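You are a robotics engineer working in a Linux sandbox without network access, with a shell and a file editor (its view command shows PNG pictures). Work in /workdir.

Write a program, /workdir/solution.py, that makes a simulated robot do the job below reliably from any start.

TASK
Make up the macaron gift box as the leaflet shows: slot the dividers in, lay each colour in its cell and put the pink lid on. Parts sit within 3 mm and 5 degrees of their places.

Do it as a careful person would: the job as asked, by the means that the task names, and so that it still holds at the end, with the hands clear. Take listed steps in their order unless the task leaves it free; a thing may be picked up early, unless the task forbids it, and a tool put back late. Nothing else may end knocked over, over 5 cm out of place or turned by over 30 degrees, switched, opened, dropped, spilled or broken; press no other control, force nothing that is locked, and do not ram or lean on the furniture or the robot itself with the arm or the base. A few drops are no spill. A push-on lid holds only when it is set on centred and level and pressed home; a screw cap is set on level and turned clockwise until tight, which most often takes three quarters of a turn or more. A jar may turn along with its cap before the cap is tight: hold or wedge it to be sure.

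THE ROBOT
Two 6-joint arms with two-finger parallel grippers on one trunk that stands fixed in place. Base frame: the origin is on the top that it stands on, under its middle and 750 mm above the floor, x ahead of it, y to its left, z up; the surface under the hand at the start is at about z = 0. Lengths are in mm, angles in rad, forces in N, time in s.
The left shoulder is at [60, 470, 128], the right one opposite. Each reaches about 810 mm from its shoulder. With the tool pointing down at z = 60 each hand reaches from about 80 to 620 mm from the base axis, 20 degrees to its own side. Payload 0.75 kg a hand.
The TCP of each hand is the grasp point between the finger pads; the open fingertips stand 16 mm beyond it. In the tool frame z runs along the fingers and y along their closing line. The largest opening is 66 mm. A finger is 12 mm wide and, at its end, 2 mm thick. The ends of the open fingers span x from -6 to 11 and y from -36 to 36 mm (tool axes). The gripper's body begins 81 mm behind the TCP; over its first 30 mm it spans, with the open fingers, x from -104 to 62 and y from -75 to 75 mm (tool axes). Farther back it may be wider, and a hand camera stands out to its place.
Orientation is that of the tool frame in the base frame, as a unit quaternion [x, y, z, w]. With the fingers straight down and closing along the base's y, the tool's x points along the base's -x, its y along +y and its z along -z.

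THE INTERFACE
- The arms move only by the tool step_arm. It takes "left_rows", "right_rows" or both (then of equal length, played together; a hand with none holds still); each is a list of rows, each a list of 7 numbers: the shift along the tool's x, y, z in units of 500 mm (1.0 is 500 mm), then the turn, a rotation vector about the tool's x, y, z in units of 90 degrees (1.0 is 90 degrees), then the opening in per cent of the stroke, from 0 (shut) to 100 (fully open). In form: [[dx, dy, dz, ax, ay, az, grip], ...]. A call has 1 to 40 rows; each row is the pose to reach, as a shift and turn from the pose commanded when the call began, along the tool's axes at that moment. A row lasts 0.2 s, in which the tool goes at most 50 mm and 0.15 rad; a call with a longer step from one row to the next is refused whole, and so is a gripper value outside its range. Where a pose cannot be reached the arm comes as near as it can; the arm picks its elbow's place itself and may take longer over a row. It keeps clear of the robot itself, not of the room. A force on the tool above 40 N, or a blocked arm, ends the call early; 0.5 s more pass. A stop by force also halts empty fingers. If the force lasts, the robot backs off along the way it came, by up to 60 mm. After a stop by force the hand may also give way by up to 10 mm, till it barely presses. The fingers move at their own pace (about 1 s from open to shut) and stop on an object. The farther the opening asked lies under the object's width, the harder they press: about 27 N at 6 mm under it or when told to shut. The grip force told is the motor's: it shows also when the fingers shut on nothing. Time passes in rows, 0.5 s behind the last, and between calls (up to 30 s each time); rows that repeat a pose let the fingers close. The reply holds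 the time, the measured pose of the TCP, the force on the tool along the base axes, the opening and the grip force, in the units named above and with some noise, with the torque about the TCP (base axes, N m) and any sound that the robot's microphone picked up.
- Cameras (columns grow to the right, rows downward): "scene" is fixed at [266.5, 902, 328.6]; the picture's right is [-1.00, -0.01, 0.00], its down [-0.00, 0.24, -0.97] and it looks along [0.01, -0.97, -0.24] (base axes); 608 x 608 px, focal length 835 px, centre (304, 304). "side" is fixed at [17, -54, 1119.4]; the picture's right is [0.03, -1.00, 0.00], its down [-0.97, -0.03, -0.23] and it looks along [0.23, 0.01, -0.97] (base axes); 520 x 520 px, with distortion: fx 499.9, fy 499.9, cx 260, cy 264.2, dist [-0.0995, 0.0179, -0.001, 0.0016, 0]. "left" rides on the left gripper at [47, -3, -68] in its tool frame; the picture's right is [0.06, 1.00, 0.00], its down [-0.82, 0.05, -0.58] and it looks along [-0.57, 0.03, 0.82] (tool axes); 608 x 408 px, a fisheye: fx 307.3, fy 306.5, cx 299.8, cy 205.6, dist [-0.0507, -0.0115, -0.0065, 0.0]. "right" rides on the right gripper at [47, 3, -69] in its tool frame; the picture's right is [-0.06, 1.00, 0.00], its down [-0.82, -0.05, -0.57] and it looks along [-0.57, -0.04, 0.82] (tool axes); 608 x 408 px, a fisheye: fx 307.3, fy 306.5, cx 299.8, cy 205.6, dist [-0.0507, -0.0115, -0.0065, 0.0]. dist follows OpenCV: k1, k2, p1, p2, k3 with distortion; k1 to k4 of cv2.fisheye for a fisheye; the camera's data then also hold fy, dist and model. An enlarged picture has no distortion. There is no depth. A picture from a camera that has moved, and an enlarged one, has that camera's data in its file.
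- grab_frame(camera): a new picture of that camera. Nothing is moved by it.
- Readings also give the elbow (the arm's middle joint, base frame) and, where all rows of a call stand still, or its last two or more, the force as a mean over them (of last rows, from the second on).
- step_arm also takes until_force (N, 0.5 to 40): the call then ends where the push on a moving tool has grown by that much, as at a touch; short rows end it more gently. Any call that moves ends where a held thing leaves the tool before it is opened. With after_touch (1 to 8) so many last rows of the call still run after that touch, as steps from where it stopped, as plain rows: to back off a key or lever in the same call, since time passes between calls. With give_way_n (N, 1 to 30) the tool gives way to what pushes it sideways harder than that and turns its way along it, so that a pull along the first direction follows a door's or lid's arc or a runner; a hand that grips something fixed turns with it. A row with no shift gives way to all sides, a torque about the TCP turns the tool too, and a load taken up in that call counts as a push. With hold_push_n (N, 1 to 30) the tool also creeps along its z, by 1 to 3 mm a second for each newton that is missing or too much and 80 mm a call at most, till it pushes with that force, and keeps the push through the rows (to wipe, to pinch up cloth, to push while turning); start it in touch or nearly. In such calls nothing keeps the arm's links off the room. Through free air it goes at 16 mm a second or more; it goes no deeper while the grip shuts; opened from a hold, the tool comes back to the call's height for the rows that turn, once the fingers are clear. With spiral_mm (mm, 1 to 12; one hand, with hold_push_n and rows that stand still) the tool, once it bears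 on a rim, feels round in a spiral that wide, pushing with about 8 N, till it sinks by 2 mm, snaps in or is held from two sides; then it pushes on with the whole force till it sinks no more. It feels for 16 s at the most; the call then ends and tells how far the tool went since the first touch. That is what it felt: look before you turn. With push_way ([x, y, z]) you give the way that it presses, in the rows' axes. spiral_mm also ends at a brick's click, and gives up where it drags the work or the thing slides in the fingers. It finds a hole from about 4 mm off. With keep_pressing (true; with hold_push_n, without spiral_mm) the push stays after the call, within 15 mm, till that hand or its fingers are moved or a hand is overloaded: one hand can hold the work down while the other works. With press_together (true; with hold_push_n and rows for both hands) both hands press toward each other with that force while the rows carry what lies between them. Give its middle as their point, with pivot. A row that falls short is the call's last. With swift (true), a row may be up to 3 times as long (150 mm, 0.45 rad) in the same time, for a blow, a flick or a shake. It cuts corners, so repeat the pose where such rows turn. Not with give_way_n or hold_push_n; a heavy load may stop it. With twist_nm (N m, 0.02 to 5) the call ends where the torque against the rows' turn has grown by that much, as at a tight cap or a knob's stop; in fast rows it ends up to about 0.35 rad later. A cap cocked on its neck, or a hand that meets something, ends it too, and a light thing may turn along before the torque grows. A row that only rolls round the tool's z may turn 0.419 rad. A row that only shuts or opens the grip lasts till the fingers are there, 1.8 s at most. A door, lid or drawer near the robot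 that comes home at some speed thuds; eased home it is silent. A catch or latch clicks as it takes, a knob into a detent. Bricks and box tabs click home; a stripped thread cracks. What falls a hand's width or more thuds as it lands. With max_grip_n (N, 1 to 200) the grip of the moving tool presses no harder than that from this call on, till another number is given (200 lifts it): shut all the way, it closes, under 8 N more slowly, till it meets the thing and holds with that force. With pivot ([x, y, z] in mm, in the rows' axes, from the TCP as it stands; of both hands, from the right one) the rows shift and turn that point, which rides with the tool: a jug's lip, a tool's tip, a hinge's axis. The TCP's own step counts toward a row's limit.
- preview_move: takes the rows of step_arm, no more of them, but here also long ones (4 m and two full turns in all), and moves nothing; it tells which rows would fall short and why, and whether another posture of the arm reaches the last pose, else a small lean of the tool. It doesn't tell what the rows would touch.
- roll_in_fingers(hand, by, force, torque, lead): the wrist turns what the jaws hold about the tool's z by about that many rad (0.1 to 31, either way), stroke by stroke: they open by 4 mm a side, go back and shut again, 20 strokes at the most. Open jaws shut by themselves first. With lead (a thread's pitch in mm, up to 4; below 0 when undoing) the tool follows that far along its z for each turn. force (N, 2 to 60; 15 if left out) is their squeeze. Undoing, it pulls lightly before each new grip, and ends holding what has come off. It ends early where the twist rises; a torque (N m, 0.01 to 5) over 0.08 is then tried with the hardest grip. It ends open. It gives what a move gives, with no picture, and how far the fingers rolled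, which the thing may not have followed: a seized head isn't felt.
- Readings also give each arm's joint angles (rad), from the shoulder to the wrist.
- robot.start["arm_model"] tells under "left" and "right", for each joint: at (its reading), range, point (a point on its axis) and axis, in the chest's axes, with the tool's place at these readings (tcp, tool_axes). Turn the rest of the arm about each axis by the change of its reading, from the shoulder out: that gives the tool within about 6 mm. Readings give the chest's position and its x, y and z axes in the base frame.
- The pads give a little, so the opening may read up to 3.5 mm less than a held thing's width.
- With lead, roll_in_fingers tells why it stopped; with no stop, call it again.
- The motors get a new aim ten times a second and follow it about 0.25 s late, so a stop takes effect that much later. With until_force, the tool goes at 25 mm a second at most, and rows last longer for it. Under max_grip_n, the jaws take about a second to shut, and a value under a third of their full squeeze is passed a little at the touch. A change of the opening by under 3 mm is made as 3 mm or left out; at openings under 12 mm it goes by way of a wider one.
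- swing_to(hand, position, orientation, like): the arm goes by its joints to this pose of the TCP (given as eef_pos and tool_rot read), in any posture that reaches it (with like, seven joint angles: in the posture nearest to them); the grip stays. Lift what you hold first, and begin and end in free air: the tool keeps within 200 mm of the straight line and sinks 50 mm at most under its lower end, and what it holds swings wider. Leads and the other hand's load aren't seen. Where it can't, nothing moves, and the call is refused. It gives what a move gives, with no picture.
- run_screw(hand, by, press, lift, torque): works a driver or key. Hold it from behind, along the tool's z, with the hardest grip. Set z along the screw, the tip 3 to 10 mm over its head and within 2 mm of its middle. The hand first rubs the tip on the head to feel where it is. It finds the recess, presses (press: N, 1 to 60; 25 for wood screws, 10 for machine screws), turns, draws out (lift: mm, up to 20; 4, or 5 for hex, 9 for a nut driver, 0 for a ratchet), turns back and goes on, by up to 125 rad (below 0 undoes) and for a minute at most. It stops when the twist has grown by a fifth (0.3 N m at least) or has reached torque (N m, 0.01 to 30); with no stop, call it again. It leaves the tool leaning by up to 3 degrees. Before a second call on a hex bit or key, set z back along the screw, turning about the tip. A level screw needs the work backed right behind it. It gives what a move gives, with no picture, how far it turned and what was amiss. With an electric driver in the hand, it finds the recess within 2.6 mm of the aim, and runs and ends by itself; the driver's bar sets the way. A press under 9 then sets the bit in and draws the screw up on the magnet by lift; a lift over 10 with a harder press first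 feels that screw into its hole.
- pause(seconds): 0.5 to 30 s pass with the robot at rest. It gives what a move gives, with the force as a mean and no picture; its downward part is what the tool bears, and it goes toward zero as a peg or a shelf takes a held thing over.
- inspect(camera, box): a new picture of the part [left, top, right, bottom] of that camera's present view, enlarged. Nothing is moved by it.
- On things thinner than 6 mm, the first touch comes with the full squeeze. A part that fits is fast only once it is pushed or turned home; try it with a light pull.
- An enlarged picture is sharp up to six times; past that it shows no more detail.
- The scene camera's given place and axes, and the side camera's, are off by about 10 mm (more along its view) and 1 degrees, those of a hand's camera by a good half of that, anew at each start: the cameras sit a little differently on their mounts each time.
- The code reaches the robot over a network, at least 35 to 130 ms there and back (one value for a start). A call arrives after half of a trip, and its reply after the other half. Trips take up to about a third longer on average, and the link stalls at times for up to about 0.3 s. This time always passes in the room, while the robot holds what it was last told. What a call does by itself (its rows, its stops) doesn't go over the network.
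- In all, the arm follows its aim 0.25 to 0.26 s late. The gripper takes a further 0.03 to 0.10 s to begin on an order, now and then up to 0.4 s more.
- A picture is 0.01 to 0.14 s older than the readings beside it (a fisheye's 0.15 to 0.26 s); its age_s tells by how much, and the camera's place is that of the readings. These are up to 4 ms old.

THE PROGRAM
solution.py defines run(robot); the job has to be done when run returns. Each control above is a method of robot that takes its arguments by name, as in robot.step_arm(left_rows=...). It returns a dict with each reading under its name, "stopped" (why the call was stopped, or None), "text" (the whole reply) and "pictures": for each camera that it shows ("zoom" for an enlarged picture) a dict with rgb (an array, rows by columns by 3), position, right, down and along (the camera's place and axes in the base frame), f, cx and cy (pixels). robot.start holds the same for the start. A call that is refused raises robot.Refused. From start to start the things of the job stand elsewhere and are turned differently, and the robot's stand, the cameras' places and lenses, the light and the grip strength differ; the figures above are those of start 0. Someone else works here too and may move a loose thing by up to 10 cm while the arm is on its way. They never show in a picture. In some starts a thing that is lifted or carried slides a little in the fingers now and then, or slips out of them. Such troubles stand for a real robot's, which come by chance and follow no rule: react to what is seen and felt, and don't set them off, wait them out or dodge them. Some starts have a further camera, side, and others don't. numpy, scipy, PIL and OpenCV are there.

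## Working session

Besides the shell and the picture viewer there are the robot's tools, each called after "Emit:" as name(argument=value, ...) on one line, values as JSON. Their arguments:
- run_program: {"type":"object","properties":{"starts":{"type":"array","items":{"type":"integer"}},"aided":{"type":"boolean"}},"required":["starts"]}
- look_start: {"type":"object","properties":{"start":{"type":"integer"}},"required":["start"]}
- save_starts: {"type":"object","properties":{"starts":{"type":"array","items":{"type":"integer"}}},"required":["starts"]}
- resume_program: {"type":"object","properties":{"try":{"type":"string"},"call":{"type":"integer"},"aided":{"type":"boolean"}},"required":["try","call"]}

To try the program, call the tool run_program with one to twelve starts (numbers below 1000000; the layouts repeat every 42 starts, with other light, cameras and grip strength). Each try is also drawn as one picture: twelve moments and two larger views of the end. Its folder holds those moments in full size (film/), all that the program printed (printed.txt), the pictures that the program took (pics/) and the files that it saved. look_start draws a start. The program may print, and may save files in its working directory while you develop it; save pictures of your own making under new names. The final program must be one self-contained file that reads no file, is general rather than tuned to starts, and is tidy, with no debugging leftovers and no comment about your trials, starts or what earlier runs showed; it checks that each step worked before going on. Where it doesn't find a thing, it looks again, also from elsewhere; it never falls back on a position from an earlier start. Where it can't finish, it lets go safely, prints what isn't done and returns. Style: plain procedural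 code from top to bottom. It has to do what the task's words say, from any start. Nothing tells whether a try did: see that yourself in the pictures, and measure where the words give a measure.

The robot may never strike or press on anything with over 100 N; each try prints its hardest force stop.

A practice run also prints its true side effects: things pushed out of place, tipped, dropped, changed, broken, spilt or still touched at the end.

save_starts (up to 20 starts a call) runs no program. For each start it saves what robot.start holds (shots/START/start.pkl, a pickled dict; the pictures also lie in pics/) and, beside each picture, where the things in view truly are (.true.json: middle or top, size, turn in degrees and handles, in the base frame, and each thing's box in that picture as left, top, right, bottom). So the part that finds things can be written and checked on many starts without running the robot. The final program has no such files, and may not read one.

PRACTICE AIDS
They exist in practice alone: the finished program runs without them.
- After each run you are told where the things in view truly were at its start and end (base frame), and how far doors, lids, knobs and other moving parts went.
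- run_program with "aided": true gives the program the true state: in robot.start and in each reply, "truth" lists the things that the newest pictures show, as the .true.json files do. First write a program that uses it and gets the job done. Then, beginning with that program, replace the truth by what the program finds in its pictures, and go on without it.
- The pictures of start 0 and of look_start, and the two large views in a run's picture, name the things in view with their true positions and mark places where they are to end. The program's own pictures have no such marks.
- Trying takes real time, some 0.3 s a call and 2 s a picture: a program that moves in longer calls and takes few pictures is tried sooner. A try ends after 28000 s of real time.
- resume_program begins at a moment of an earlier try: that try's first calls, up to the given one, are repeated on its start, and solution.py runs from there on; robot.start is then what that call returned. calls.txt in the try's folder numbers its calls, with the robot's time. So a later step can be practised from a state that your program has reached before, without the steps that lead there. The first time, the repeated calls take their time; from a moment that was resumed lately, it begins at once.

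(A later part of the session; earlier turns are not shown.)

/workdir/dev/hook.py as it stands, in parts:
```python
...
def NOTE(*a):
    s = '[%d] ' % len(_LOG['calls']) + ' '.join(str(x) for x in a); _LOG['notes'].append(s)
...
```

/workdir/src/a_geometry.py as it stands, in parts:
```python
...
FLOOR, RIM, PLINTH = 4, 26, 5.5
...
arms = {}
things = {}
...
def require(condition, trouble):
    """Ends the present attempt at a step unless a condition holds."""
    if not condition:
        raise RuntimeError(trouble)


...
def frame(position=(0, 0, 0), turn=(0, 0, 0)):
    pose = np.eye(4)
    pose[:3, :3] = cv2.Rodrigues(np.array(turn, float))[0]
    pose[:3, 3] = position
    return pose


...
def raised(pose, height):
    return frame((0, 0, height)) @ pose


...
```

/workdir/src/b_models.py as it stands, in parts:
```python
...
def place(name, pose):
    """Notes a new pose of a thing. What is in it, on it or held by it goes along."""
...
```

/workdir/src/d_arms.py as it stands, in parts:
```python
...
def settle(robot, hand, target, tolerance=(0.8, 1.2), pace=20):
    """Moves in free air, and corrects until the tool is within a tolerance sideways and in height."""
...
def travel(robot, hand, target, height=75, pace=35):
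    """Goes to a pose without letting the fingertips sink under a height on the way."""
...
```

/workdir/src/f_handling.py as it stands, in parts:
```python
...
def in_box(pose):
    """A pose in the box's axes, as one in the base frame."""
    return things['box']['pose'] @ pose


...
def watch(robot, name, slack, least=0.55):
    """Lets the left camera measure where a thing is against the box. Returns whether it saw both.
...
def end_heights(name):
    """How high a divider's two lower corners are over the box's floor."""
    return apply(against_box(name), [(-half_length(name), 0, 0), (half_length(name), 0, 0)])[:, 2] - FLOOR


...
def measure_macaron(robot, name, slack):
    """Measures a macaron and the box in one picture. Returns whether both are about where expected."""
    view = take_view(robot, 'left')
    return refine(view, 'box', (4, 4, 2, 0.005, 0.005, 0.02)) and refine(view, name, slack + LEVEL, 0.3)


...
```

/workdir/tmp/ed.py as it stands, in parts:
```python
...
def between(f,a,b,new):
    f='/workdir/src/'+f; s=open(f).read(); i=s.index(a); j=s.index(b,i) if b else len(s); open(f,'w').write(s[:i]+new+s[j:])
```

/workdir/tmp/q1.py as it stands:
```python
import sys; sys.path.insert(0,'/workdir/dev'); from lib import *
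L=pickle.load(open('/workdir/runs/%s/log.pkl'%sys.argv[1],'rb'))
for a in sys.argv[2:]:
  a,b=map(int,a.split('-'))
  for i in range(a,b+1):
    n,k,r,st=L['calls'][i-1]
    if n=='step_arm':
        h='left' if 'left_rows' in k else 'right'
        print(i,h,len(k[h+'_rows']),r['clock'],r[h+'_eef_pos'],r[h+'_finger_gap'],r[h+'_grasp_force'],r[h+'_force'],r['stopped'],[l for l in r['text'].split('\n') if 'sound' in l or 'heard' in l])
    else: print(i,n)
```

```bash
cd /workdir && cat src/f_handling.py
```

```text
# ---------------------------------------------------------------- taking and setting down

HALF_TURNS = (upright((0, 0, 0), 0), upright((0, 0, 0), np.pi))


def tool_for(name, pose):
    """The tool pose that brings a held thing to a pose."""
    return pose @ inverse(things[name]['pose']) @ things[things[name]['on']]['pose']


def in_box(pose):
    """A pose in the box's axes, as one in the base frame."""
    return things['box']['pose'] @ pose


def against_box(name):
    """A thing's pose in the box's axes."""
    return inverse(things['box']['pose']) @ things[name]['pose']


def has_stayed(name, pose, slack):
    """Whether a thing is still at a pose, give or take so many mm or hundredths of a rad."""
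    return np.abs(difference(pose, things[name]['pose']) * (1, 1, 1, 100, 100, 100)).max() < slack


def square_up(hand, name, grip):
    """Notes that a held thing sits square between the pads."""
    miss = twist(inverse(things[hand]['pose']) @ things[name]['pose'] @ grip) * (1, 0, 1, 0, 1, 0)
    place(name, things[hand]['pose'] @ frame(miss[:3], miss[3:]) @ inverse(grip))


def take(robot, hand, name, grip, sight, opening, force, widths):
    """Comes down to a grip on a thing, looks at it twice on the way, and shuts the fingers on it."""
    thing = things[name]
    for height, gap, way, slack in ((55, FULL_GAP, travel, 25), (20, opening, move, 8)):
        arms[hand]['opening'], before = gap, thing['pose']
        require(way(robot, hand, raised(before @ grip, height)), f'the {name} is out of reach')
        require(sight() and has_stayed(name, before, slack), f'the {name} is no longer where it was')
    target = thing['pose'] @ grip
    move(robot, hand, target, 8, touching=True)
    require(abs(things[hand]['pose'][2, 3] - target[2, 3]) < 5, f'the fingers did not get down to the {name}')
    settle(robot, hand, target, (1.2, 1), 8)
    gap = set_fingers(robot, hand, 0, force)
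    NOTE('take', name, gap, twist(inverse(things[hand]['pose']) @ target)[:3])  #dev
    if not widths[0] < gap < widths[1]:
        set_fingers(robot, hand, opening)
        raise RuntimeError(f'the fingers missed the {name}')
    thing.update(on=hand, width=gap, taken_at=target, touches=thing['touches'] + 1)
    arms[hand]['load'] = name
    square_up(hand, name, grip)


def carry(robot, name, pose, pace=5):
    """Moves a held thing to a pose where it may touch something."""
    move(robot, things[name]['on'], tool_for(name, pose), pace, touching=True)
    NOTE('carry', twist(inverse(pose) @ things[name]['pose']) * (1, 1, 1, 57.3, 57.3, 57.3), arms[things[name]['on']]['gap'])  #dev


def lift_off(robot, hand):
    """Lifts the empty fingers clear of the work and opens them."""
    rise(robot, hand, min(85, apply(things[hand]['pose'], FINGERTIP)[2] + 25), 10)
    arms[hand]['opening'] = FULL_GAP
    rise(robot, hand, 85)


def let_go(robot, name, opening):
    hand = things[name]['on']
    arms[hand]['load'] = things[name]['on'] = None
    set_fingers(robot, hand, opening)
    lift_off(robot, hand)


def put_back(robot, hand):
    """Sets what a hand holds down where it took it."""
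    name = arms[hand]['load']
    travel(robot, hand, raised(things[name]['taken_at'], 30))
    move(robot, hand, things[name]['taken_at'], 6, touching=True)
    let_go(robot, name, arms[hand]['gap'] + 12)


def bring_over_box(robot, name, pose):
    """Carries a held thing to a pose in the box's axes, and makes sure that the box is still there."""
    hand, before = things[name]['on'], things['box']['pose']
    require(travel(robot, hand, tool_for(name, in_box(pose)), 70, 25), 'the box is out of reach')
    require(look(robot, hand, 'box') and has_stayed('box', before, 20), 'the box has moved')


def clearance(tool, other):
    """The room between two hands."""
    low, high = np.array((-135, -78, -200)), np.array((70, 78, -50))
    points = np.stack(np.meshgrid(*np.linspace(low, high, 5).T), -1).reshape(-1, 3)
    points = apply(inverse(other) @ tool, np.r_[points, [(0, 36, 16), (0, -36, 16)]])
    return np.linalg.norm(points - np.clip(points, low, high), axis=1).min()


def post_watcher(robot, work):
    """Puts the left hand where it sees the box from a corner, clear of the right hand's working pose."""
    box = things['box']['pose']
    options = []
    for corner in (0.6, 0.85, np.pi - 0.85, np.pi - 0.6):
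        for turn in HALF_TURNS:
            for distance in (240, 280, 320):
                aim = box @ turn @ upright((0, 0, 0), corner)
                options.append([pointing(apply(aim, (-distance, 0, 90)), heading_of(aim), 0.3)])

    def cost(option):
        return max(0, 50 - clearance(option[0], work)) + np.linalg.norm((option[0] - box)[:3, 3]) / 100

    post = options[easiest('left', options, cost)][0]
    if np.abs(difference(things['left']['pose'], post) * (1, 1, 1, 200, 200, 200)).max() > 20:
        if clearance(things['right']['pose'], post) < 150:
            park(robot, 'right')
        travel(robot, 'left', post, 100)
    room['post'] = None


def watch(robot, name, slack, least=0.55):
    """Lets the left camera measure where a thing is against the box. Returns whether it saw both.

    The box tells where that camera truly is, which is kept for its next pictures from the same post.
    """
    unsure = (12, 12, 12, 0.03, 0.03, 0.04)
    if room['post'] is not None:
        place('left', room['post'])
        unsure = (5, 5, 1, 0.005, 0.005, 0.03)
    view = enlarged_view(robot, 'left', apply(things['box']['pose'], (0, 0, 25)), 130)
    box, share = fit(view, 'box', unsure, along=[name])
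    NOTE('watch box', round(share, 2), difference(things['box']['pose'], box) * (1, 1, 1, 57.3, 57.3, 57.3))  #dev
    if share < 0.55:
        return False
    change = things['box']['pose'] @ inverse(box)
    room['post'] = change @ things['left']['pose']
    place('left', room['post'])
    return refine(dict(view, pose=change @ view['pose']), name, slack, least)


# ---------------------------------------------------------------- the box

def stretch(box, hands):
    """How far some arms have to reach to work in a box that stands at a pose."""
    spots = {'left': [cell + (0,) for cell in PLAN], 'right': [(-50, 0, 0), (50, 0, 0)]}
    return max(np.linalg.norm((apply(box, spots[hand]) - shoulder(hand))[:, :2], axis=1).max() for hand in hands)


def workable(box, hands, margin=0):
    """Whether a box at a pose is within the reach of some arms and leaves their hands room by the trunk."""
    nearest = np.linalg.norm(apply(box, [cell + (0,) for cell in PLAN])[:, :2], axis=1).min()
    return stretch(box, hands) < 562 - margin and nearest > 112 + margin


def free_room(views):
    """For each point of the grid, how far it is from the nearest thing other than the box."""
    colours, seen = mosaic(views, 13)
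    within = apply(inverse(things['box']['pose']), np.dstack([GRID, 0 * seen]))
    taken = seen & (likeness(colours, TABLE) < 0.2) & np.any(np.abs(within[..., :2]) > (130, 80), 2)
    taken = cv2.morphologyEx(taken.astype(np.uint8), cv2.MORPH_OPEN, np.ones((3, 3)))
    return 4 * cv2.distanceTransform(1 - taken, cv2.DIST_L2, 5)


def places_for_box(spaces):
    """Free places where both arms reach the box, the best first."""
    now = things['box']['pose']
    footprint = [(x, y, 0) for x in np.linspace(-106, 106, 9) for y in np.linspace(-56, 56, 5)]
    rated = []
    for x in range(170, 330, 10):
        for y in range(-60, 100, 10):
            for heading in np.arange(0, np.pi, np.pi / 12):
                pose = nearest_turn(upright((x, y, 0), heading), now, 2)
                free = spaces[tuple(((apply(pose, footprint)[:, :2] - GRID[0, 0]) / 4).round().astype(int).T)].min()
                if free > 10 and workable(pose, HANDS, 8):
                    reach = max(535, stretch(pose, ['left']), stretch(pose, ['right']) + 15)
                    way = np.abs(difference(now, pose)) @ (0.01, 0.01, 0, 0, 0, 2)
                    rated.append((reach + max(0, 30 - free) + 10 * (not workable(pose, HANDS, 20)) + way, pose))
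    return [pose for _, pose in sorted(rated, key=lambda entry: entry[0])]


def plan_box_move(hands, spaces):
    """One of some hands, its grip on a long wall beside an empty cell, and a better place for the box."""
    now = things['box']['pose']
    grips = [pointing((x, 50.5 * np.sign(y), RIM - 13), heading) for x, y in PLAN for heading in (0, np.pi)
             if (x, y) not in map(cell_round, MACARONS)]
    for goal in places_for_box(spaces)[:20:4]:
        for hand in hands:
            plans = [(hand, grip, goal @ turn) for grip in grips for turn in HALF_TURNS]
            options = [[raised(now @ grip, 55), raised(end @ grip, 55)] for _, grip, end in plans]
            if any(reachable(hand, option) for option in options):
                return plans[easiest(hand, options, lambda option: abs((inverse(now) @ option[0])[0, 3]) / 20)]
    raise RuntimeError('the box cannot be brought within reach')


def bring_box_within_reach(robot, workers):
    """Carries the box by a wall to where both arms reach into it, unless the named ones do already."""
    if workable(things['box']['pose'], workers):
        return
    hands = sorted((hand for hand in HANDS if not arms[hand]['load']),
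                   key=lambda hand: np.linalg.norm(things['box']['pose'][:3, 3] - shoulder(hand)))
    park(robot, other_hand(hands[0]))
    hand, grip, goal = plan_box_move(hands, free_room(sweep(robot, hands[0], 0, (180, 300, 420))))
    NOTE('box move', hand, things['box']['pose'][:3, 3], goal[:3, 3], np.degrees(heading_of(goal)).round(), stretch(goal, HANDS))  #dev
    park(robot, other_hand(hand))
    take(robot, hand, 'box', grip, lambda: look(robot, hand, 'box'), 22, 200, (0.7, 5))
    rise(robot, hand, 55, 10)
    carry(robot, 'box', raised(goal, 42), 20)
    carry(robot, 'box', raised(goal, -1), 8)
    let_go(robot, 'box', 22)
    find(robot, hand, 'box')
    require(workable(things['box']['pose'], workers), 'the box is still out of reach')


# ---------------------------------------------------------------- the dividers

SEATS = {'long divider': upright((0, 0, FLOOR), 0), 'short divider 1': upright((0, 0, FLOOR), np.pi / 2),
         'short divider 2': upright((50, 0, FLOOR), np.pi / 2), 'short divider 3': upright((-50, 0, FLOOR), np.pi / 2)}
DIVIDER_GRIP = pointing((-22, 0, DIVIDER_HEIGHT - 11), 0)


def half_length(name):
    return things[name]['shape']['edges'][..., 0].max()


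def pitched(name, seat, inboard, height, slope):
    """A divider's pose in the box: its near end so far from the wall and over the rim, its far end higher by slope."""
    half = half_length(name)
    return seat @ frame((inboard - half - 0.5, 0, RIM - FLOOR + height), (0, -slope / (2 * half), 0)) @ frame((half, 0, 0))


def end_heights(name):
    """How high a divider's two lower corners are over the box's floor."""
    return apply(against_box(name), [(-half_length(name), 0, 0), (half_length(name), 0, 0)])[:, 2] - FLOOR


def see_divider(robot, name):
    holder = things[name]['on'] or 'box'
    return look(robot, 'right', holder) and refine(take_view(robot, 'right'), name, (3, 0.7, 0.5, 0.02, 0.005, 0.01))


def fetch_divider(robot, name, work):
    options = [[raised(things[name]['pose'] @ turn @ DIVIDER_GRIP, 55), work] for turn in HALF_TURNS]
    place(name, things[name]['pose'] @ HALF_TURNS[easiest('right', options)])
    take(robot, 'right', name, DIVIDER_GRIP, lambda: see_divider(robot, name), 20, 200, (0.35, 4))
    rise(robot, 'right', 50, 8)


def line_up_divider(robot, name, seat):
    """Holds a divider just over its slot, and measures it there from above and from the side."""
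    ready = pitched(name, seat, 2.3, 7, 13)
    for _ in range(3):
        move(robot, 'right', tool_for(name, in_box(ready)), 15)
        square_up('right', name, DIVIDER_GRIP)
        require(refine(take_view(robot, 'right'), 'box', (3, 3, 1, 0.005, 0.005, 0.02)), 'the box has moved')
        require(watch(robot, name, (5, 0.3, 5, 0.005, 0.08, 0.003)), f'the {name} is not to be seen in the fingers')
        if np.abs(twist(inverse(ready) @ against_box(name)) * (1, 1, 1, 50, 100, 100)).max() < 3:
            return True
    return False


def feed_divider(robot, name, seat):
    """Dips a divider's near end between its ribs and keeps it against the wall while the far end follows.

    The box slides along a little. It is drawn away from its middle, so that it doesn't turn.
    """
    loose, inside = (4, 0.7, 5, 0.01, 0.08, 0.01), RIM - FLOOR - 2.5
    carry(robot, name, in_box(pitched(name, seat, 2.3, -6, 13)))
    if end_heights(name)[0] > inside:
        return False
    outward = apply(seat, (-half_length(name), 0, -FLOOR)) / half_length(name)
    carry(robot, name, in_box(frame(4.5 * outward) @ pitched(name, seat, -0.5, -6, 1)), 1.5)
    for _ in range(2):
        if not (refine(take_view(robot, 'right'), 'box', (4, 4, 1, 0.005, 0.005, 0.02)) and watch(robot, name, loose)):
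            return False
        if end_heights(name).max() < inside:
            break
        carry(robot, name, in_box(pitched(name, seat, -1, -6, 0)))
    else:
        return False
    for depth in (1.5, 4):
        carry(robot, name, raised(in_box(seat), -depth))
        if watch(robot, name, loose, 0.25) and end_heights(name).max() < 2.2:
            return True
    return False


def slot_in(robot, anew, name):
    if anew:
        find(robot, 'right', 'box')
    bring_box_within_reach(robot, HANDS)
    if anew and things[name]['on'] == 'rack':
        find(robot, 'right', 'rack')
    seats = [SEATS[name] @ turn for turn in HALF_TURNS]
    ways = [[pitched(name, seat, 48.5 - half_length(name), 45, 13), pitched(name, seat, 2.3, 20, 13)] for seat in seats]
    choice = easiest('right', [[in_box(pose) @ DIVIDER_GRIP for pose in way] for way in ways])
    seat, (over, near) = seats[choice], ways[choice]
    post_watcher(robot, in_box(near) @ DIVIDER_GRIP)
    if things[name]['on'] != 'right':
        fetch_divider(robot, name, in_box(over) @ DIVIDER_GRIP)
    bring_over_box(robot, name, over)
    for _ in range(4):
        if line_up_divider(robot, name, seat) and feed_divider(robot, name, seat):
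            break
        NOTE('again', end_heights(name))  #dev
        rise(robot, 'right', 55, 8)
    else:
        raise RuntimeError(f'the {name} did not go in')
    let_go(robot, name, 14)
    seen = watch(robot, name, (2, 0.5, 4, 0.01, 0.04, 0.005), 0.25)
    NOTE('left at', seen, end_heights(name))  #dev
    require(end_heights(name).max() < 2.5, f'the {name} stands too high')
    place(name, in_box(seat))
    things[name]['on'] = 'box'
    look(robot, 'right', 'box')


# ---------------------------------------------------------------- the macarons

MACARONS = {f'{COLOUR_NAMES[colour]} macaron {1 + (cell[1] < 0)}': cell for cell, colour in PLAN.items()}
MACARON_GRIP = pointing((0, 0, MACARON_HEIGHT - 11.5), 0)
DIAGONALS = np.pi / 4 * np.array((1, 5, 3, 7))


def off_centre(name, cell):
    """How far a macaron is from the middle of a cell's floor."""
    return against_box(name)[:3, 3] - (cell + (FLOOR,))


def cell_round(name):
    """The cell in which a macaron lies, if any."""
    return next((cell for cell in PLAN if np.linalg.norm(off_centre(name, cell)) < 12), None)


def finger_room(name, tool):
    """How near the fingers come to the box and the other macarons when they stand open round one."""
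    tips = apply(tool, [(3, -31, 16), (3, 31, 16)])
    others = [thing['pose'][:2, 3] for other, thing in things.items() if 'macaron' in other and other != name]
    outside = np.abs(apply(inverse(things['box']['pose']), tips)[:, :2]) - (102, 52)
    return min(np.linalg.norm(tips[:, None, :2] - others, axis=2).min() - 20, outside.max(1).min())


def measure_macaron(robot, name, slack):
    """Measures a macaron and the box in one picture. Returns whether both are about where expected."""
    view = take_view(robot, 'left')
    return refine(view, 'box', (4, 4, 2, 0.005, 0.005, 0.02)) and refine(view, name, slack + LEVEL, 0.3)


def nudge_macaron(robot, name, cell):
    """Shuts the fingers loosely on a macaron along a diagonal of its cell, which slides it to the middle."""
    headings = DIAGONALS[2:] if np.prod(off_centre(name, cell)[:2]) > 0 else DIAGONALS[:2]
    grips = [pointing(cell + (RIM - 1.5,), heading) for heading in headings]
    grip = grips[easiest('left', [[raised(in_box(grip), 20)] for grip in grips])]
    arms['left']['opening'] = 50
    travel(robot, 'left', raised(in_box(grip), 15))
    for _ in range(2):
        require(measure_macaron(robot, name, (3, 3, 0.3)), f'the {name} is no longer where it was')
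        settle(robot, 'left', in_box(grip), (0.7, 1.2), 5)
    set_fingers(robot, 'left', 40.5, 3)
    set_fingers(robot, 'left', 46)
    lift_off(robot, 'left')
    place(name, in_box(frame(cell + (FLOOR,))))


def centre_macaron(robot, name, cell):
    """Sees to it that a macaron lies flat in the middle of a cell."""
    for _ in range(4):
        require(measure_macaron(robot, name, (3, 3, 0.3)), f'the {name} is not to be seen in its cell')
        NOTE('lies', cell, off_centre(name, cell))  #dev
        if np.linalg.norm(off_centre(name, cell)) < 1.8:
            return
        nudge_macaron(robot, name, cell)
    raise RuntimeError(f'the {name} is not in the middle of its cell')


def fetch_macaron(robot, name, work):
    """Takes a macaron with the fingers clear of its neighbours, or in two corners if it fell into a cell."""
    cell, headings, opening = cell_round(name), np.arange(24) * np.pi / 12, 56
    if cell:
        centre_macaron(robot, name, cell)
        headings, opening = heading_of(things['box']['pose']) + DIAGONALS, 46
    poses = [upright(things[name]['pose'][:3, 3], heading) for heading in headings]
    options = [[raised(pose @ MACARON_GRIP, 55), work] for pose in poses]
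    place(name, poses[easiest('left', options, lambda option: 2 * np.clip(14 - finger_room(name, option[0]), 0, 20))])
    take(robot, 'left', name, MACARON_GRIP, lambda: look(robot, 'left', name), opening, 3, (36, 43))
    rise(robot, 'left', 62, 10)


def lower_macaron(robot, name, seat):
    """Lowers a macaron into its cell, with the fingers in two of the corners."""
    cell = MACARONS[name]
    bring_over_box(robot, name, raised(seat, 75))
    move(robot, 'left', tool_for(name, raised(in_box(seat), 33)), 15)
    require(measure_macaron(robot, name, (5, 0.5, 5)), f'the {name} is not to be seen over its cell')
    carry(robot, name, raised(in_box(seat), 12))
    for _ in range(3):
        settle(robot, 'left', tool_for(name, raised(in_box(seat), 1.5)), (0.8, 1.2), 5)
        require(measure_macaron(robot, name, (2, 0.5, 2)), f'the {name} is not to be seen in its cell')
        NOTE('release', off_centre(name, cell))  #dev
        if np.linalg.norm(off_centre(name, cell)[:2]) < 1.2 and off_centre(name, cell)[2] < 3.5:
            break
    require(off_centre(name, cell)[2] < 6, f'the {name} did not go into its cell')
    let_go(robot, name, 44)
    place(name, in_box(seat))


def lay_macaron(robot, anew, name):
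    """Lays a macaron in its cell or, if it lies there already, makes sure that it does so well."""
    cell = MACARONS[name]
    park(robot, 'right')
    if anew:
        find(robot, 'left', 'box')
    if (anew or is_unseen(name)) and things[name]['on'] != 'left':
        things[name]['on'] = None
        find(robot, 'left', name)
    bring_box_within_reach(robot, ['left'])
    seats = [upright(cell + (FLOOR,), heading) for heading in DIAGONALS]
    works = [[raised(in_box(seat) @ MACARON_GRIP, 66)] for seat in seats]
    choice = easiest('left', works)
    if things[name]['on'] == 'left':
        lower_macaron(robot, name, seats[choice])
    elif cell_round(name) != cell:
        fetch_macaron(robot, name, works[choice][0])
        lower_macaron(robot, name, seats[choice])
    else:
        travel(robot, 'left', works[choice][0])
    things[name]['on'] = 'box'
    centre_macaron(robot, name, cell)


# ---------------------------------------------------------------- the lid

LID_GRIP = pointing((0, 0, LID_HEIGHT + 3.5), np.pi / 2)
LID_SLACK = (5, 5, 5, 0.04, 0.04, 0.04)


def lid_offsets(seat):
    """How far the lid's lower corners are from their places: the most sideways, and the most in height."""
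    corners = np.array([(x, y, 0) for x in (-105, 105) for y in (-55, 55)])
    misses = apply(inverse(seat) @ against_box('lid'), corners) - corners
    return np.abs(misses[:, :2]).max(), misses[:, 2].max()


def lid_sits(robot, seat):
    """Whether the left camera sees the lid all the way down on the box."""
    seen = watch(robot, 'lid', LID_SLACK)
    NOTE('lid', np.array(lid_offsets(seat)))  #dev
    return seen and lid_offsets(seat)[0] < 6 and lid_offsets(seat)[1] < 3


def fetch_lid(robot, work, slack):
    options = [[raised(things['lid']['pose'] @ turn @ LID_GRIP, 55), work] for turn in HALF_TURNS]
    place('lid', things['lid']['pose'] @ HALF_TURNS[easiest('right', options)])
    take(robot, 'right', 'lid', LID_GRIP, lambda: look(robot, 'right', 'lid', slack), 40, 200, (8, 25))
    rise(robot, 'right', 85, 10)


def put_lid_on(robot, anew):
    if anew and things['lid']['on'] != 'right':
        find(robot, 'right', 'lid', UNSURE)
    covered = things['lid']['on'] != 'right' and np.linalg.norm(against_box('lid')[:2, 3]) < 105
    if anew and not covered:
        find(robot, 'left', 'box')
    seats = [frame((0, 0, PLINTH)) @ turn for turn in HALF_TURNS]
    works = [[raised(in_box(seat) @ LID_GRIP, 45)] for seat in seats]
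    choice = easiest('right', works)
    seat, work = seats[choice], works[choice][0]
    post_watcher(robot, work)
    if covered and lid_sits(robot, nearest_turn(seat, against_box('lid'), 2)):
        return
    if things['lid']['on'] != 'right':
        fetch_lid(robot, work, ASKEW if anew else RESTING)
    require(travel(robot, 'right', tool_for('lid', raised(in_box(seat), 42)), 80, 25), 'the box is out of reach')
    for _ in range(4):
        require(watch(robot, 'lid', LID_SLACK), 'the lid and the box are not both to be seen')
        NOTE('lid', np.array(lid_offsets(seat)))  #dev
        if lid_offsets(seat)[0] < 1.6 and lid_offsets(seat)[1] < 34:
            break
        settle(robot, 'right', tool_for('lid', raised(in_box(seat), 29)), pace=10)
    for height in (12, -2, -10, 0):
        carry(robot, 'lid', raised(in_box(seat), height))
        watch(robot, 'lid', LID_SLACK)
        NOTE('lid', np.array(lid_offsets(seat)))  #dev
        require(lid_offsets(seat)[1] < max(height, 0) + 6, 'the lid caught on the rim')
    let_go(robot, 'lid', 34)
    require(lid_sits(robot, seat), 'the lid does not sit on the box')
```

```bash
cd /workdir && cat dev/hook.py dev/build.sh dev/show.py tmp/ed.py tmp/r3.py; ls runs old
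```

```text
# ---- development harness
import pickle as _pk, time as _time, copy as _copy, traceback as _tb
np.set_printoptions(precision=2, suppress=True, linewidth=200)
_LOG = dict(calls=[], notes=[], fits=[], errs=[], keep={})
def NOTE(*a):
    s = '[%d] ' % len(_LOG['calls']) + ' '.join(str(x) for x in a); _LOG['notes'].append(s)
def KEEP(**k): pass
def ERR(hand, goal, touching, distance):
    a = arms[hand]; _LOG['errs'].append((len(_LOG['calls']), hand, distance, difference(things[hand]['pose'], true_tool(hand, goal)[0]), goal - a['angles'], touching))
def TRACE(view, name, samples, scores, r, share, change):
    _LOG['fits'].append((len(_LOG['calls']), name, dict(pixels=samples['pixels'].astype(np.float32), normals=samples['normals'].astype(np.float32)), scores.astype(np.float16), r.astype(np.float16), share, change))
class _Proxy:
    def __init__(s, robot): s._r = robot; s.start = robot.start; s.Refused = robot.Refused; _LOG['start'] = robot.start
    def __getattr__(s, n):
        def call(**k):
            try: r = getattr(s._r, n)(**k)
            except Exception as e:
                _LOG['calls'].append((n, k, {'refused': str(e)}, {})); raise
            _LOG['calls'].append((n, k, r, {a: (t['pose'].copy(), t['on']) for a, t in things.items()})); return r
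        return call
_run = run
def run(robot):
    t0 = _time.process_time()
    try: _run(_Proxy(robot))
    except Exception: NOTE(_tb.format_exc()); print('CRASH', _tb.format_exc()[-600:])
    NOTE('cpu', round(_time.process_time() - t0)); _LOG['arms'] = arms; _LOG['sightings'] = sightings
    _LOG['things'] = {a: (t['pose'].copy(), t['on']) for a, t in things.items()}
    _pk.dump(_LOG, open('log.pkl', 'wb'))
    open('notes.txt', 'w').write('\n'.join(_LOG['notes']) + '\n')
def DEV_LOOK(robot):
    for c in ('right', 'scene'): robot.grab_frame(camera=c)
    return False
#!/bin/bash
cd /workdir
if [ "$1" = final ]; then cat src/*.py | grep -v '#dev$' > solution.py; else cat src/*.py dev/hook.py > solution.py; fi
python3 -m py_compile solution.py && wc -l solution.py
#!/usr/bin/env python3
# show.py run [from to] [cols size]: contact sheet of the fits of a run
import sys; sys.path.insert(0,'/workdir/dev'); from lib import *
def log(run): return pickle.load(open(sorted(glob.glob(f'/workdir/runs/*{run}/log.pkl'))[-1],'rb'))
def pic(L,i):
    for j in range(i,0,-1):
        r=L['calls'][j-1][2]
        if r.get('pictures'): return list(r['pictures'].values())[0]
def sheet_fits(L,a,b,cols=4,size=480,only=None):
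    ims=[]; F={}
    for f in L['fits']:
        if a<=f[0]<=b and (not only or only in f[1]): F[(f[0],f[1],len(F))]=f
    done={k[0] for k in F}
    for i in range(max(a,1),min(b,len(L['calls']))+1):
        r=L['calls'][i-1][2]
        if r.get('pictures') and i not in done and not only: F[(i,'',0)]=None
    for k in sorted(F,key=lambda k:(k[0],k[2])):
        f=F[k]; p=pic(L,k[0])
        im=draw(p,*f[1:]) if f else p['rgb'][...,::-1].copy(); cv2.putText(im,str(k[0]),(4,36),0,.6,(0,255,255),2); ims.append(im)
    print(len(ims),'panels'); sheet(ims[:cols*6],cols,size=size)
if __name__=='__main__':
    A=sys.argv; sheet_fits(log(A[1]),int(A[2]),int(A[3]),*(int(v) for v in A[4:6]),*A[6:7])
def sub(f,a,b):
    f='/workdir/src/'+f; s=open(f).read(); assert s.count(a)==1,(f,a[:60],s.count(a)); open(f,'w').write(s.replace(a,b))
def between(f,a,b,new):
    f='/workdir/src/'+f; s=open(f).read(); i=s.index(a); j=s.index(b,i) if b else len(s); open(f,'w').write(s[:i]+new+s[j:])
import sys; sys.path.insert(0,'/workdir/tmp'); from r2 import *
def state(S,L,k):
    for n,(p,on) in L['calls'][k-1][3].items():
        S.things[n].update(pose=p,on=on)
    return view_at(S,L,k)
old:
src_016
src_018

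runs:
003_start0
004_start0
005_start0
006_start0
007_start1
008_start1
009_start2
010_start2
011_start0
011_start1
011_start5
011_start7
012_start0
012_start1
013_start0
013_start1
014_start0
014_start1
015_start0
016_start0
016_start1
017_start2
017_start3
017_start4
017_start5
017_start6
017_start7
018_start15
018_start25
018_start27
018_start4
018_start5
018_start7
019_start15
020_start10
020_start15
020_start27
020_start5
020_start8
020_start9
```

```bash
cd /workdir && cat tmp/r2.py dev/lib.py | head -90; grep -n "divider\|again\|left at\|watch" runs/020_start10/notes.txt | head -70
```

```text
import sys; sys.path.insert(0,'/workdir/dev'); from show import *
def restore(S,L):
    class R: start=L['start']
    S.set_up(R); S.arms.update(L['arms']); return S
def view_at(S,L,k):
    n,a,r,th=L['calls'][k-1]; hand=a['camera']; p=list(r['pictures'].values())[0]
    for j in range(k,0,-1):
        if 'left_eef_pos' in L['calls'][j-1][2]: S.note_readings(L['calls'][j-1][2]); break
    return S.as_view(hand,p)
if __name__=='__main__':
  for run in ('011*0','011*1','011*5','011*7'):
    L=log(run); S=restore(load(),L)
    S.place('rack',L['things']['rack'][0])
    for k in sorted({f[0] for f in L['fits'] if f[1]=='rack' and f[5]>.4}):
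        v=view_at(S,L,k); p,s=S.fit(v,'rack',S.UNSURE); S.place('rack',p); print(run,k,round(s,2),p[:3,3],np.degrees(S.twist(p)[3:]),end=' | ')
        print('flip %.2f'%S.fit(v,'rack',S.UNSURE,p@S.upright((0,0,0),np.pi))[1])
        for n in S.family('rack')[1:]:
            q,s=S.fit(v,n,(3,1.5,.5,.06,.005,.02)); t=S.twist(S.inverse(S.things[n]['pose'])@q); print('     ',n,round(s,2),t[:3],np.degrees(t[3:]))
import sys,glob,pickle,time,types
import numpy as np, cv2
np.set_printoptions(precision=2,suppress=True,linewidth=200)
def source(): return ''.join(open(f).read() for f in sorted(glob.glob('/workdir/src/*.py')))
def draw(view,name,samples,scores,r,share,change,scale=1):
    im=cv2.resize(view['rgb'][...,::-1],None,fx=scale,fy=scale,interpolation=cv2.INTER_CUBIC).copy(); k=0
    for p,n,s in zip(samples['pixels'],samples['normals'],scores):
        q=(p+.5)*scale-.5
        if s>.4:
            e=r[k]; k+=1
            cv2.line(im,tuple((q*16).astype(int).tolist()),tuple(((q-n*e*scale*4)*16).astype(int).tolist()),(255,0,0) if abs(e)<1.2 else (0,0,255),1,cv2.LINE_AA,4)
        else: cv2.circle(im,tuple(q.round().astype(int).tolist()),1,(0,255,255),-1)
    cv2.putText(im,'%s %.2f n%d'%(name,share,len(scores)),(4,16),0,.55,(255,255,255),2)
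    return im
def load(text=None):
    S=types.ModuleType('S'); S.traces=[]; S.TRACE=lambda *a:S.traces.append(a); S.NOTE=print
    exec(compile(text or source(),'sol','exec'),S.__dict__); return S
def sheet(ims,cols,out='/workdir/tmp/a.png',size=None):
    if size: ims=[cv2.resize(i,None,fx=size/i.shape[1],fy=size/i.shape[1],interpolation=cv2.INTER_AREA) for i in ims]
    rows=[]
    for a in range(0,len(ims),cols):
        r=ims[a:a+cols]; h=max(i.shape[0] for i in r); rows.append(np.hstack([cv2.copyMakeBorder(i,0,h-i.shape[0],0,0,0) for i in r]))
    w=max(r.shape[1] for r in rows); cv2.imwrite(out,np.vstack([cv2.copyMakeBorder(r,0,0,0,w-r.shape[1],0) for r in rows]))
23:[76] refine right long divider 0.97 [ 0.39 -0.    0.04  0.17 -0.03 -0.04]
24:[79] refine right long divider 0.99 [-0.9  -0.22  0.04 -0.44 -0.04  0.03]
25:[84] take long divider 1.6 [-0.65  0.28 -1.55]
27:[91] watch box 0.99 [-1.75 -1.15 -3.12  0.11 -0.13  0.14]
28:[91] refine left long divider 1.0 [-0.88  0.18  0.16 -0.1  -0.   -0.35]
32:[95] watch box 0.99 [ 0.21  0.36 -0.11 -0.03  0.17 -0.04]
33:[95] refine left long divider 0.98 [-0.14  0.29 -0.47  0.13  0.28  0.02]
35:[97] watch box 0.99 [ 0.1   0.26 -0.01 -0.01 -0.01 -0.24]
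36:[97] refine left long divider 0.94 [ 1.31  0.64  0.55  0.48 -0.64 -0.47]
37:[102] watch box 0.99 [-0.01 -0.07  0.02 -0.01  0.02  0.01]
38:[102] refine left long divider 0.95 [-0.04  0.14  0.08  0.34  0.12  0.01]
39:[102] left at True [-1.    0.29]
40:[106] refine right short divider 1 0.96 [ 0.46 -0.14  0.02  0.04 -0.01  0.03]
41:[109] refine right short divider 1 0.98 [-0.32 -0.15  0.03 -0.32  0.01 -0.  ]
42:[113] take short divider 1 1.2 [ 1.23 -0.38 -0.35]
44:[120] watch box 0.99 [-0.69 -1.99 -2.51  0.14  0.17  0.29]
45:[120] refine left short divider 1 1.0 [ 0.14 -0.05 -0.21 -0.09 -0.09 -0.07]
49:[124] watch box 0.99 [ 0.35  0.22 -0.3   0.03 -0.01 -0.17]
50:[124] refine left short divider 1 0.98 [ 0.1  -0.06  0.28 -0.04 -0.08 -0.03]
52:[126] watch box 0.98 [ 0.02 -0.71  0.01 -0.01  0.01 -0.04]
53:[126] refine left short divider 1 0 [ 0.  0. -0.  0. -0.  0.]
55:[128] watch box 0.99 [ 0.06 -0.07 -0.02 -0.01 -0.    0.01]
56:[128] refine left short divider 1 0 [-0.  0. -0. -0. -0.  0.]
57:[128] again [-0.17 -0.39]
59:[132] watch box 0.99 [-0.16  0.94  0.16  0.11  0.09  0.17]
60:[132] refine left short divider 1 0.99 [-0.19 -0.01 -0.04 -0.08 -0.09 -0.1 ]
64:[136] watch box 0.99 [-0.21 -0.02 -0.11 -0.07  0.01 -0.05]
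65:[136] refine left short divider 1 0.97 [ 0.17 -0.09  0.02 -0.09 -0.13  0.06]
67:[138] watch box 0.99 [-0.33 -1.84 -0.05 -0.01  0.01 -0.21]
68:[138] refine left short divider 1 0 [ 0.  0. -0. -0.  0.  0.]
70:[140] watch box 0.99 [ 0.99  2.76 -0.   -0.01 -0.02  0.08]
71:[140] refine left short divider 1 0.48 [ 0.55 -0.05 -0.12 -0.01 -0.06  0.13]
72:[145] watch box 0.99 [-0.03  0.03 -0.03  0.02  0.01 -0.02]
73:[145] refine left short divider 1 0.84 [-0.01 -0.01  0.01 -0.01  0.06  0.03]
74:[145] left at True [-0.51 -0.07]
75:[154] refine right short divider 2 0.98 [ 0.44 -0.2   0.03 -0.29 -0.01 -0.02]
76:[157] refine right short divider 2 1.0 [-0.39 -0.08 -0.05 -0.05  0.02 -0.  ]
77:[162] take short divider 2 1.6 [-0.41  0.43 -0.45]
79:[169] watch box 0.99 [-1.27 -1.82 -2.2   0.16  0.02  0.08]
80:[169] refine left short divider 2 0.99 [ 0.04 -0.09  0.64  0.01  0.34 -0.01]
84:[173] watch box 0.99 [-0.5   0.18  0.14  0.09 -0.06 -0.08]
85:[173] refine left short divider 2 1.0 [ 0.25 -0.12  0.05 -0.2  -0.11 -0.1 ]
87:[175] watch box 0.98 [-0.28 -0.46  0.11 -0.03 -0.01  0.04]
88:[175] refine left short divider 2 0.64 [ 2.43 -0.06  0.53  0.01 -0.39  0.05]
89:[180] watch box 0.98 [-0.29 -0.21  0.14 -0.01  0.01 -0.02]
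90:[180] refine left short divider 2 0.78 [ 0.02  0.02  0.01 -0.    0.04  0.01]
91:[180] left at True [-0.04  0.72]
92:[189] refine right short divider 3 0.98 [-0.24 -0.25 -0.03 -0.49  0.01  0.01]
93:[192] refine right short divider 3 0.98 [ 0.33 -0.1   0.06 -0.04 -0.01 -0.  ]
94:[196] take short divider 3 0.9 [ 1.41 -0.53  2.03]
96:[203] watch box 0.99 [-0.92 -1.81 -1.86  0.34  0.34  0.07]
97:[203] refine left short divider 3 0.98 [-0.73  0.11  0.1  -0.1   0.13 -0.15]
101:[207] watch box 0.99 [-0.14 -0.18  0.02 -0.19 -0.13  0.08]
102:[207] refine left short divider 3 0.92 [ 0.54 -0.02  0.27 -0.09 -0.13 -0.07]
104:[209] watch box 0.99 [-0.72 -0.22  0.12 -0.01  0.02 -0.11]
105:[209] refine left short divider 3 0 [-0.  0. -0. -0. -0.  0.]
107:[211] watch box 0.98 [ 0.44  0.89  0.05 -0.   -0.   -0.14]
108:[211] refine left short divider 3 0.4 [ 1.32 -0.1   0.12 -0.04 -0.34  0.19]
109:[216] watch box 0.98 [ 0.08  0.01  0.17 -0.01  0.01  0.01]
110:[216] refine left short divider 3 0.77 [ 0.18 -0.02  0.04  0.04  0.54  0.02]
111:[216] left at True [0.01 0.36]
274:[560] watch box 0.96 [-2.54 -2.5  -2.93  0.29 -0.05  0.04]
277:[565] watch box 0.9 [ 0.35 -0.27 -0.04 -0.02  0.    0.06]
281:[567] watch box 0.98 [-0.06  0.1   0.1   0.01  0.03 -0.  ]
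285:[569] watch box 1.0 [ 0.02  0.03  0.1   0.01 -0.01  0.05]
289:[571] watch box 0.9 [ 0.25 -0.   -0.12  0.01  0.01  0.01]
293:[573] watch box 1.0 [ 0.12 -0.27  0.03 -0.06 -0.03  0.12]
296:[578] watch box 1.0 [ 0.05 -0.5   0.12  0.    0.05  0.14]
```

```bash
cd /workdir && cp -r src old/src_020 && cat > tmp/e1.py <<'EOF'
import sys; sys.path.insert(0,'/workdir/tmp'); from ed import *
f='f_handling.py'
sub(f,'''def see_divider(robot, name):''','''def is_home(robot, name, slack):
    """Whether a divider is down on the floor. It may be all but hidden there, so it is also looked for higher up."""
    if not watch(robot, name, slack, 0.25):
        expected = things[name]['pose']
        place(name, raised(expected, 5))
        if not watch(robot, name, slack):
            place(name, expected)
    return end_heights(name).max() < 2.3


def see_divider(robot, name):''')
sub(f,'''        if watch(robot, name, loose, 0.25) and end_heights(name).max() < 2.2:
''','''        if is_home(robot, name, loose):
''')
between(f,"    seen = watch(robot, name, (2, 0.5, 4","\n\n# ---------------------------------------------------------------- the macarons",'''    require(is_home(robot, name, (2, 0.5, 4, 0.01, 0.04, 0.005)), f'the {name} stands too high')
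    NOTE('left at', end_heights(name))  #dev
    place(name, in_box(seat))
    things[name]['on'] = 'box'
    require(see_divider(robot, name), f'the {name} is not to be seen in its slot')
''')
sub(f,'''    arms['left']['opening'] = 50
    travel(robot, 'left', raised(in_box(grip), 15))
    for _ in range(2):
        require(measure_macaron(robot, name, (3, 3, 0.3)), f'the {name} is no longer where it was')
        settle(robot, 'left', in_box(grip), (0.7, 1.2), 5)
''','''    arms['left']['opening'] = 47
    travel(robot, 'left', raised(in_box(grip), 15))
    for _ in range(2):
        require(measure_macaron(robot, name, (3, 3, 0.3)), f'the {name} is no longer where it was')
        settle(robot, 'left', frame(0.5 * (things[name]['pose'] - in_box(frame(cell + (FLOOR,))))[:3, 3]) @ in_box(grip), (0.7, 1.2), 5)
''')
EOF
grep -n "lies" runs/020*/notes.txt runs/018*/notes.txt | awk '{ $1=$1 } 1' | python3 -c "
import sys,re,numpy as np
v=[]
for l in sys.stdin:
    a=[float(x) for x in re.findall(r'\[([^\[\]]*)\]\s*$',l)[0].split()]
    v.append(np.linalg.norm(a))
    if v[-1]>1.5: print(l.strip())
print(len(v),np.percentile(v,[50,90,99]))"
```

```text
runs/020_start10/notes.txt:135:[265] lies (-25, 25) [ 0.65 2.02 -0.07]
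runs/020_start10/notes.txt:142:[289] lies (-25, 25) [-1.97 -1.26 0.33]
runs/020_start10/notes.txt:149:[310] lies (-25, 25) [1.88 1.6 0.24]
runs/020_start10/notes.txt:156:[328] lies (-25, 25) [1.99 1.75 0.33]
runs/020_start10/notes.txt:253:[515] lies (75, 25) [0.33 1.94 0.24]
runs/020_start27/notes.txt:155:[320] lies (75, 25) [-2.37 -1.73 0.02]
runs/020_start5/notes.txt:105:[221] lies (-75, 25) [-0.62 -2.23 0.14]
runs/018_start27/notes.txt:186:[433] lies (25, -25) [-1.81 0.95 0.09]
runs/018_start4/notes.txt:162:[358] lies (25, -25) [ 1.43 -0.59 0.15]
runs/018_start5/notes.txt:117:[237] lies (-75, 25) [-0.5 -2.53 0.16]
145 [0.72145686 1.29535174 2.6323853 ]
```

```bash
cd /workdir && sed -n 126,165p runs/020_start10/notes.txt; python3 tmp/q1.py 020_start10 265-330 | cut -c1-150 | head -70
```

```text
[251] take beige macaron 1 39.7 [-0.08  0.08  0.46]
[257] refine left box 1.0 [ 0.43  0.31 -0.02 -0.23  0.19  0.01]
[257] refine left beige macaron 1 0.81 [ 0.53  0.01 -0.44 -0.    0.    0.  ]
[258] carry [-0.49  0.82 -0.26  0.06  0.07 -0.1 ] 39.7
[260] refine left box 1.0 [-0.17  0.09 -0.03 -0.17 -0.19  0.04]
[260] refine left beige macaron 1 0.55 [ 0.1  -0.04  0.23 -0.    0.    0.  ]
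[260] release [0.2  0.52 2.1 ]
[265] refine left box 1.0 [-0.63  0.56 -0.07 -0.07  0.18 -0.24]
[265] refine left beige macaron 1 0.53 [ 1.88  0.97 -0.07  0.   -0.   -0.  ]
[265] lies (-25, 25) [ 0.65  2.02 -0.07]
[268] refine left box 0.98 [ 0.88 -0.66 -0.03  0.38 -0.18 -0.05]
[268] refine left beige macaron 1 0.72 [-1.28 -1.12  0.41 -0.    0.    0.  ]
[275] refine left box 0.97 [ 0.38  0.24  0.08  0.26 -0.04  0.04]
[275] refine left beige macaron 1 0.77 [-0.17  0.65  0.33 -0.    0.   -0.  ]
[289] refine left box 0.99 [-0.36 -0.53  0.04 -0.01  0.16  0.16]
[289] refine left beige macaron 1 0.74 [-1.97 -1.26  0.33  0.   -0.    0.  ]
[289] lies (-25, 25) [-1.97 -1.26  0.33]
[292] refine left box 0.98 [ 0.36  0.46 -0.59 -0.   -0.16  0.03]
[292] refine left beige macaron 1 0.92 [-0.19  0.17  0.62 -0.   -0.    0.  ]
[299] refine left box 0.98 [ 0.19 -0.66  0.13 -0.02  0.1  -0.05]
[299] refine left beige macaron 1 0.95 [-0.06  0.11  0.17 -0.    0.   -0.  ]
[310] refine left box 0.99 [-0.41  1.16  0.81  0.03  0.09  0.05]
[310] refine left beige macaron 1 0.75 [ 1.88  1.6   0.24 -0.    0.   -0.  ]
[310] lies (-25, 25) [1.88 1.6  0.24]
[313] refine left box 0.98 [ 0.42  0.35 -0.76 -0.   -0.07 -0.08]
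[313] refine left beige macaron 1 0.85 [-0.28  0.45  0.71 -0.    0.    0.  ]
[320] refine left box 0.99 [ 0.43 -1.06  0.06  0.04 -0.07 -0.03]
[320] refine left beige macaron 1 0.85 [-0.31  0.19  0.23  0.    0.   -0.  ]
[328] refine left box 0.99 [-0.87 -3.35  0.62 -0.16  0.15  0.07]
[328] refine left beige macaron 1 0.79 [ 1.99  1.75  0.33 -0.    0.    0.  ]
[328] lies (-25, 25) [1.99 1.75 0.33]
[331] refine left box 0.97 [-0.04  0.3  -0.66  0.07 -0.03 -0.02]
[331] refine left beige macaron 1 0.92 [-0.21  0.36  0.75 -0.    0.    0.  ]
[334] refine left box 0.98 [ 0.14 -0.28  0.49  0.03 -0.11  0.05]
[334] refine left beige macaron 1 0.91 [-0.18  0.17  0.04  0.    0.   -0.  ]
[341] TROUBLE the beige macaron 1 is not in the middle of its cell 
[349] recognise beige macaron 1 0.7 [188.36  14.91   4.04] [-0.43 -0.43 -0.31]
[351] refine left box 0.99 [ 1.3  -0.   -0.71  0.1   0.14 -0.04]
[351] refine left beige macaron 1 0.75 [ 0.72 -0.24  0.26  0.    0.   -0.  ]
[351] lies (-25, 25) [ 0.29 -0.67 -0.05]
265 grab_frame
266 left 22 470.4 [191.5, 24.5, 89.8] 49.6 0.0 [-0.5, 1.2, -0.1] None []
267 left 3 471.7 [191.7, 22.1, 56.3] 49.6 0.0 [0.6, -0.8, 0.0] None []
268 grab_frame
269 left 6 473.9 [193.0, 21.4, 43.1] 49.6 0.0 [-0.1, 0.8, 3.3] None []
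270 left 2 474.9 [193.0, 21.3, 42.9] 49.6 0.0 [0.6, -1.0, 7.2] None []
271 left 2 475.9 [192.9, 21.8, 42.9] 49.6 0.1 [0.5, 0.5, 7.0] None []
272 left 2 476.9 [192.9, 21.8, 42.9] 49.6 0.0 [0.0, 1.0, 7.2] None []
273 left 2 477.9 [192.9, 21.9, 42.9] 49.6 0.0 [-0.3, 0.0, 6.6] None []
274 left 2 478.9 [192.9, 21.9, 42.9] 49.6 0.0 [1.6, -0.4, 6.7] None []
275 grab_frame
276 left 2 480.4 [192.9, 21.7, 43.3] 49.6 0.0 [-0.4, 2.8, 2.7] None []
277 left 2 481.4 [192.8, 21.2, 43.0] 49.6 0.1 [1.1, -2.6, 6.5] None []
278 left 2 482.4 [192.8, 21.3, 42.9] 49.6 0.0 [0.6, -2.8, 6.9] None []
279 left 2 483.4 [192.8, 21.3, 42.9] 49.6 0.0 [-1.1, 1.0, 5.9] None []
280 left 2 484.4 [192.8, 21.3, 43.0] 49.6 0.0 [0.0, 1.0, 4.5] None []
281 left 2 485.5 [192.8, 21.3, 43.0] 49.6 0.0 [0.3, 2.3, 4.5] None []
282 left 3 486.9 [191.3, 20.4, 42.9] 41.2 0.3 [0.1, 0.1, 3.8] None []
283 left 1 487.7 [191.3, 20.4, 42.9] 40.9 0.7 [-0.5, 1.5, 4.8] None []
284 left 1 488.4 [191.3, 20.4, 42.9] 40.9 0.0 [-1.0, 0.8, 3.9] None []
285 left 3 490.3 [191.9, 19.6, 43.3] 45.9 0.1 [0.5, -1.2, 2.4] None []
286 left 1 491.1 [191.9, 19.6, 43.3] 45.9 0.1 [0.7, -1.0, 1.1] None []
287 left 5 492.7 [191.5, 21.8, 66.1] 45.9 0.1 [0.3, -0.2, -2.8] None []
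288 left 4 494.2 [191.4, 21.9, 99.1] 66.0 0.0 [-0.1, 0.7, -1.3] None []
289 grab_frame
290 left 2 495.6 [192.9, 21.8, 89.7] 49.9 0.1 [0.2, -1.1, 0.8] None []
291 left 3 496.8 [192.8, 22.1, 55.0] 49.9 0.0 [0.9, 0.0, 2.2] None []
292 grab_frame
293 left 5 498.9 [192.5, 22.8, 41.9] 50.2 0.2 [0.2, 0.4, 5.3] None []
294 left 2 499.9 [192.5, 22.8, 41.8] 50.2 0.5 [-0.3, 3.2, 4.3] None []
295 left 2 500.9 [192.5, 22.8, 41.9] 50.2 0.0 [-1.4, 3.2, 4.0] None []
296 left 2 501.9 [192.5, 22.8, 41.8] 50.2 0.4 [-0.1, 2.9, 6.4] None []
297 left 2 502.9 [192.6, 22.4, 41.7] 50.5 0.2 [0.5, 0.7, 8.5] None []
298 left 2 503.9 [192.7, 22.4, 41.7] 50.2 0.5 [0.9, 1.5, 6.9] None []
299 grab_frame
300 left 2 505.3 [192.6, 22.3, 41.9] 50.2 1.0 [-1.1, 5.4, 3.8] None []
301 left 2 506.4 [192.9, 21.3, 41.7] 50.2 0.6 [-0.6, 1.2, 7.2] None []
302 left 2 507.4 [193.0, 21.3, 41.7] 50.2 0.5 [0.6, -2.8, 6.7] None []
303 left 2 508.4 [193.0, 21.4, 41.5] 50.2 0.1 [0.2, -2.3, 10.0] None []
304 left 3 510.0 [193.9, 23.2, 39.4] 40.6 0.1 [0.4, 0.9, 1.5] None []
305 left 1 510.8 [193.9, 23.3, 39.3] 40.6 0.1 [0.2, -0.9, 1.3] None []
306 left 3 512.2 [193.6, 23.6, 38.6] 45.6 0.1 [0.6, 0.9, 2.6] None []
307 left 1 513.0 [193.6, 23.6, 38.6] 45.6 0.1 [0.5, 0.6, 2.6] None []
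308 left 5 514.6 [192.9, 24.4, 60.6] 45.6 0.0 [0.0, 0.2, -2.0] None []
309 left 4 516.1 [193.0, 24.1, 98.5] 65.7 0.1 [-0.2, -1.2, -1.8] None []
310 grab_frame
311 left 2 517.4 [192.8, 24.1, 90.1] 49.6 0.0 [-0.2, -1.5, 1.9] None []
312 left 3 518.6 [192.8, 24.3, 55.2] 49.6 0.0 [0.6, -0.8, 0.9] None []
313 grab_frame
314 left 5 520.7 [192.6, 24.2, 42.0] 49.6 0.5 [-0.9, 0.9, 4.5] None []
315 left 2 521.7 [192.6, 23.8, 41.9] 49.9 0.2 [-0.6, -0.2, 6.9] None []
316 left 2 522.7 [192.6, 23.7, 41.9] 49.9 0.5 [-1.6, 3.8, 7.0] None []
317 left 2 523.7 [192.6, 23.7, 41.7] 49.9 0.4 [-0.4, 4.0, 7.1] None []
318 left 2 524.7 [192.7, 23.7, 41.7] 49.9 0.0 [-1.3, 3.0, 6.4] None []
319 left 2 525.8 [192.9, 23.2, 41.7] 49.9 0.2 [-2.0, 6.6, 6.1] None []
320 grab_frame
321 left 2 527.2 [193.2, 22.0, 41.7] 49.9 0.6 [-2.4, 6.7, 4.6] None []
322 left 3 529.0 [193.8, 21.3, 39.1] 41.5 0.1 [-0.9, 4.0, 1.3] None []
323 left 1 529.8 [193.8, 21.3, 39.1] 41.5 0.1 [-0.8, 3.0, 0.2] None []
324 left 3 531.2 [194.4, 20.0, 39.0] 45.6 0.0 [0.4, -0.7, 0.1] None []
325 left 1 532.0 [194.3, 20.0, 39.0] 45.6 0.1 [-0.5, 0.0, 1.1] None []
326 left 5 533.7 [194.4, 20.3, 61.1] 45.6 0.0 [0.3, 0.1, -2.1] None []
327 left 4 535.1 [194.5, 20.2, 99.0] 65.7 0.0 [-0.1, 0.3, -1.9] None []
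328 grab_frame
329 left 2 536.5 [191.5, 19.6, 91.3] 49.6 0.3 [1.4, -0.6, 0.9] None []
330 left 3 537.8 [191.5, 19.1, 56.1] 49.6 0.1 [0.0, 0.0, 1.4] None []
```

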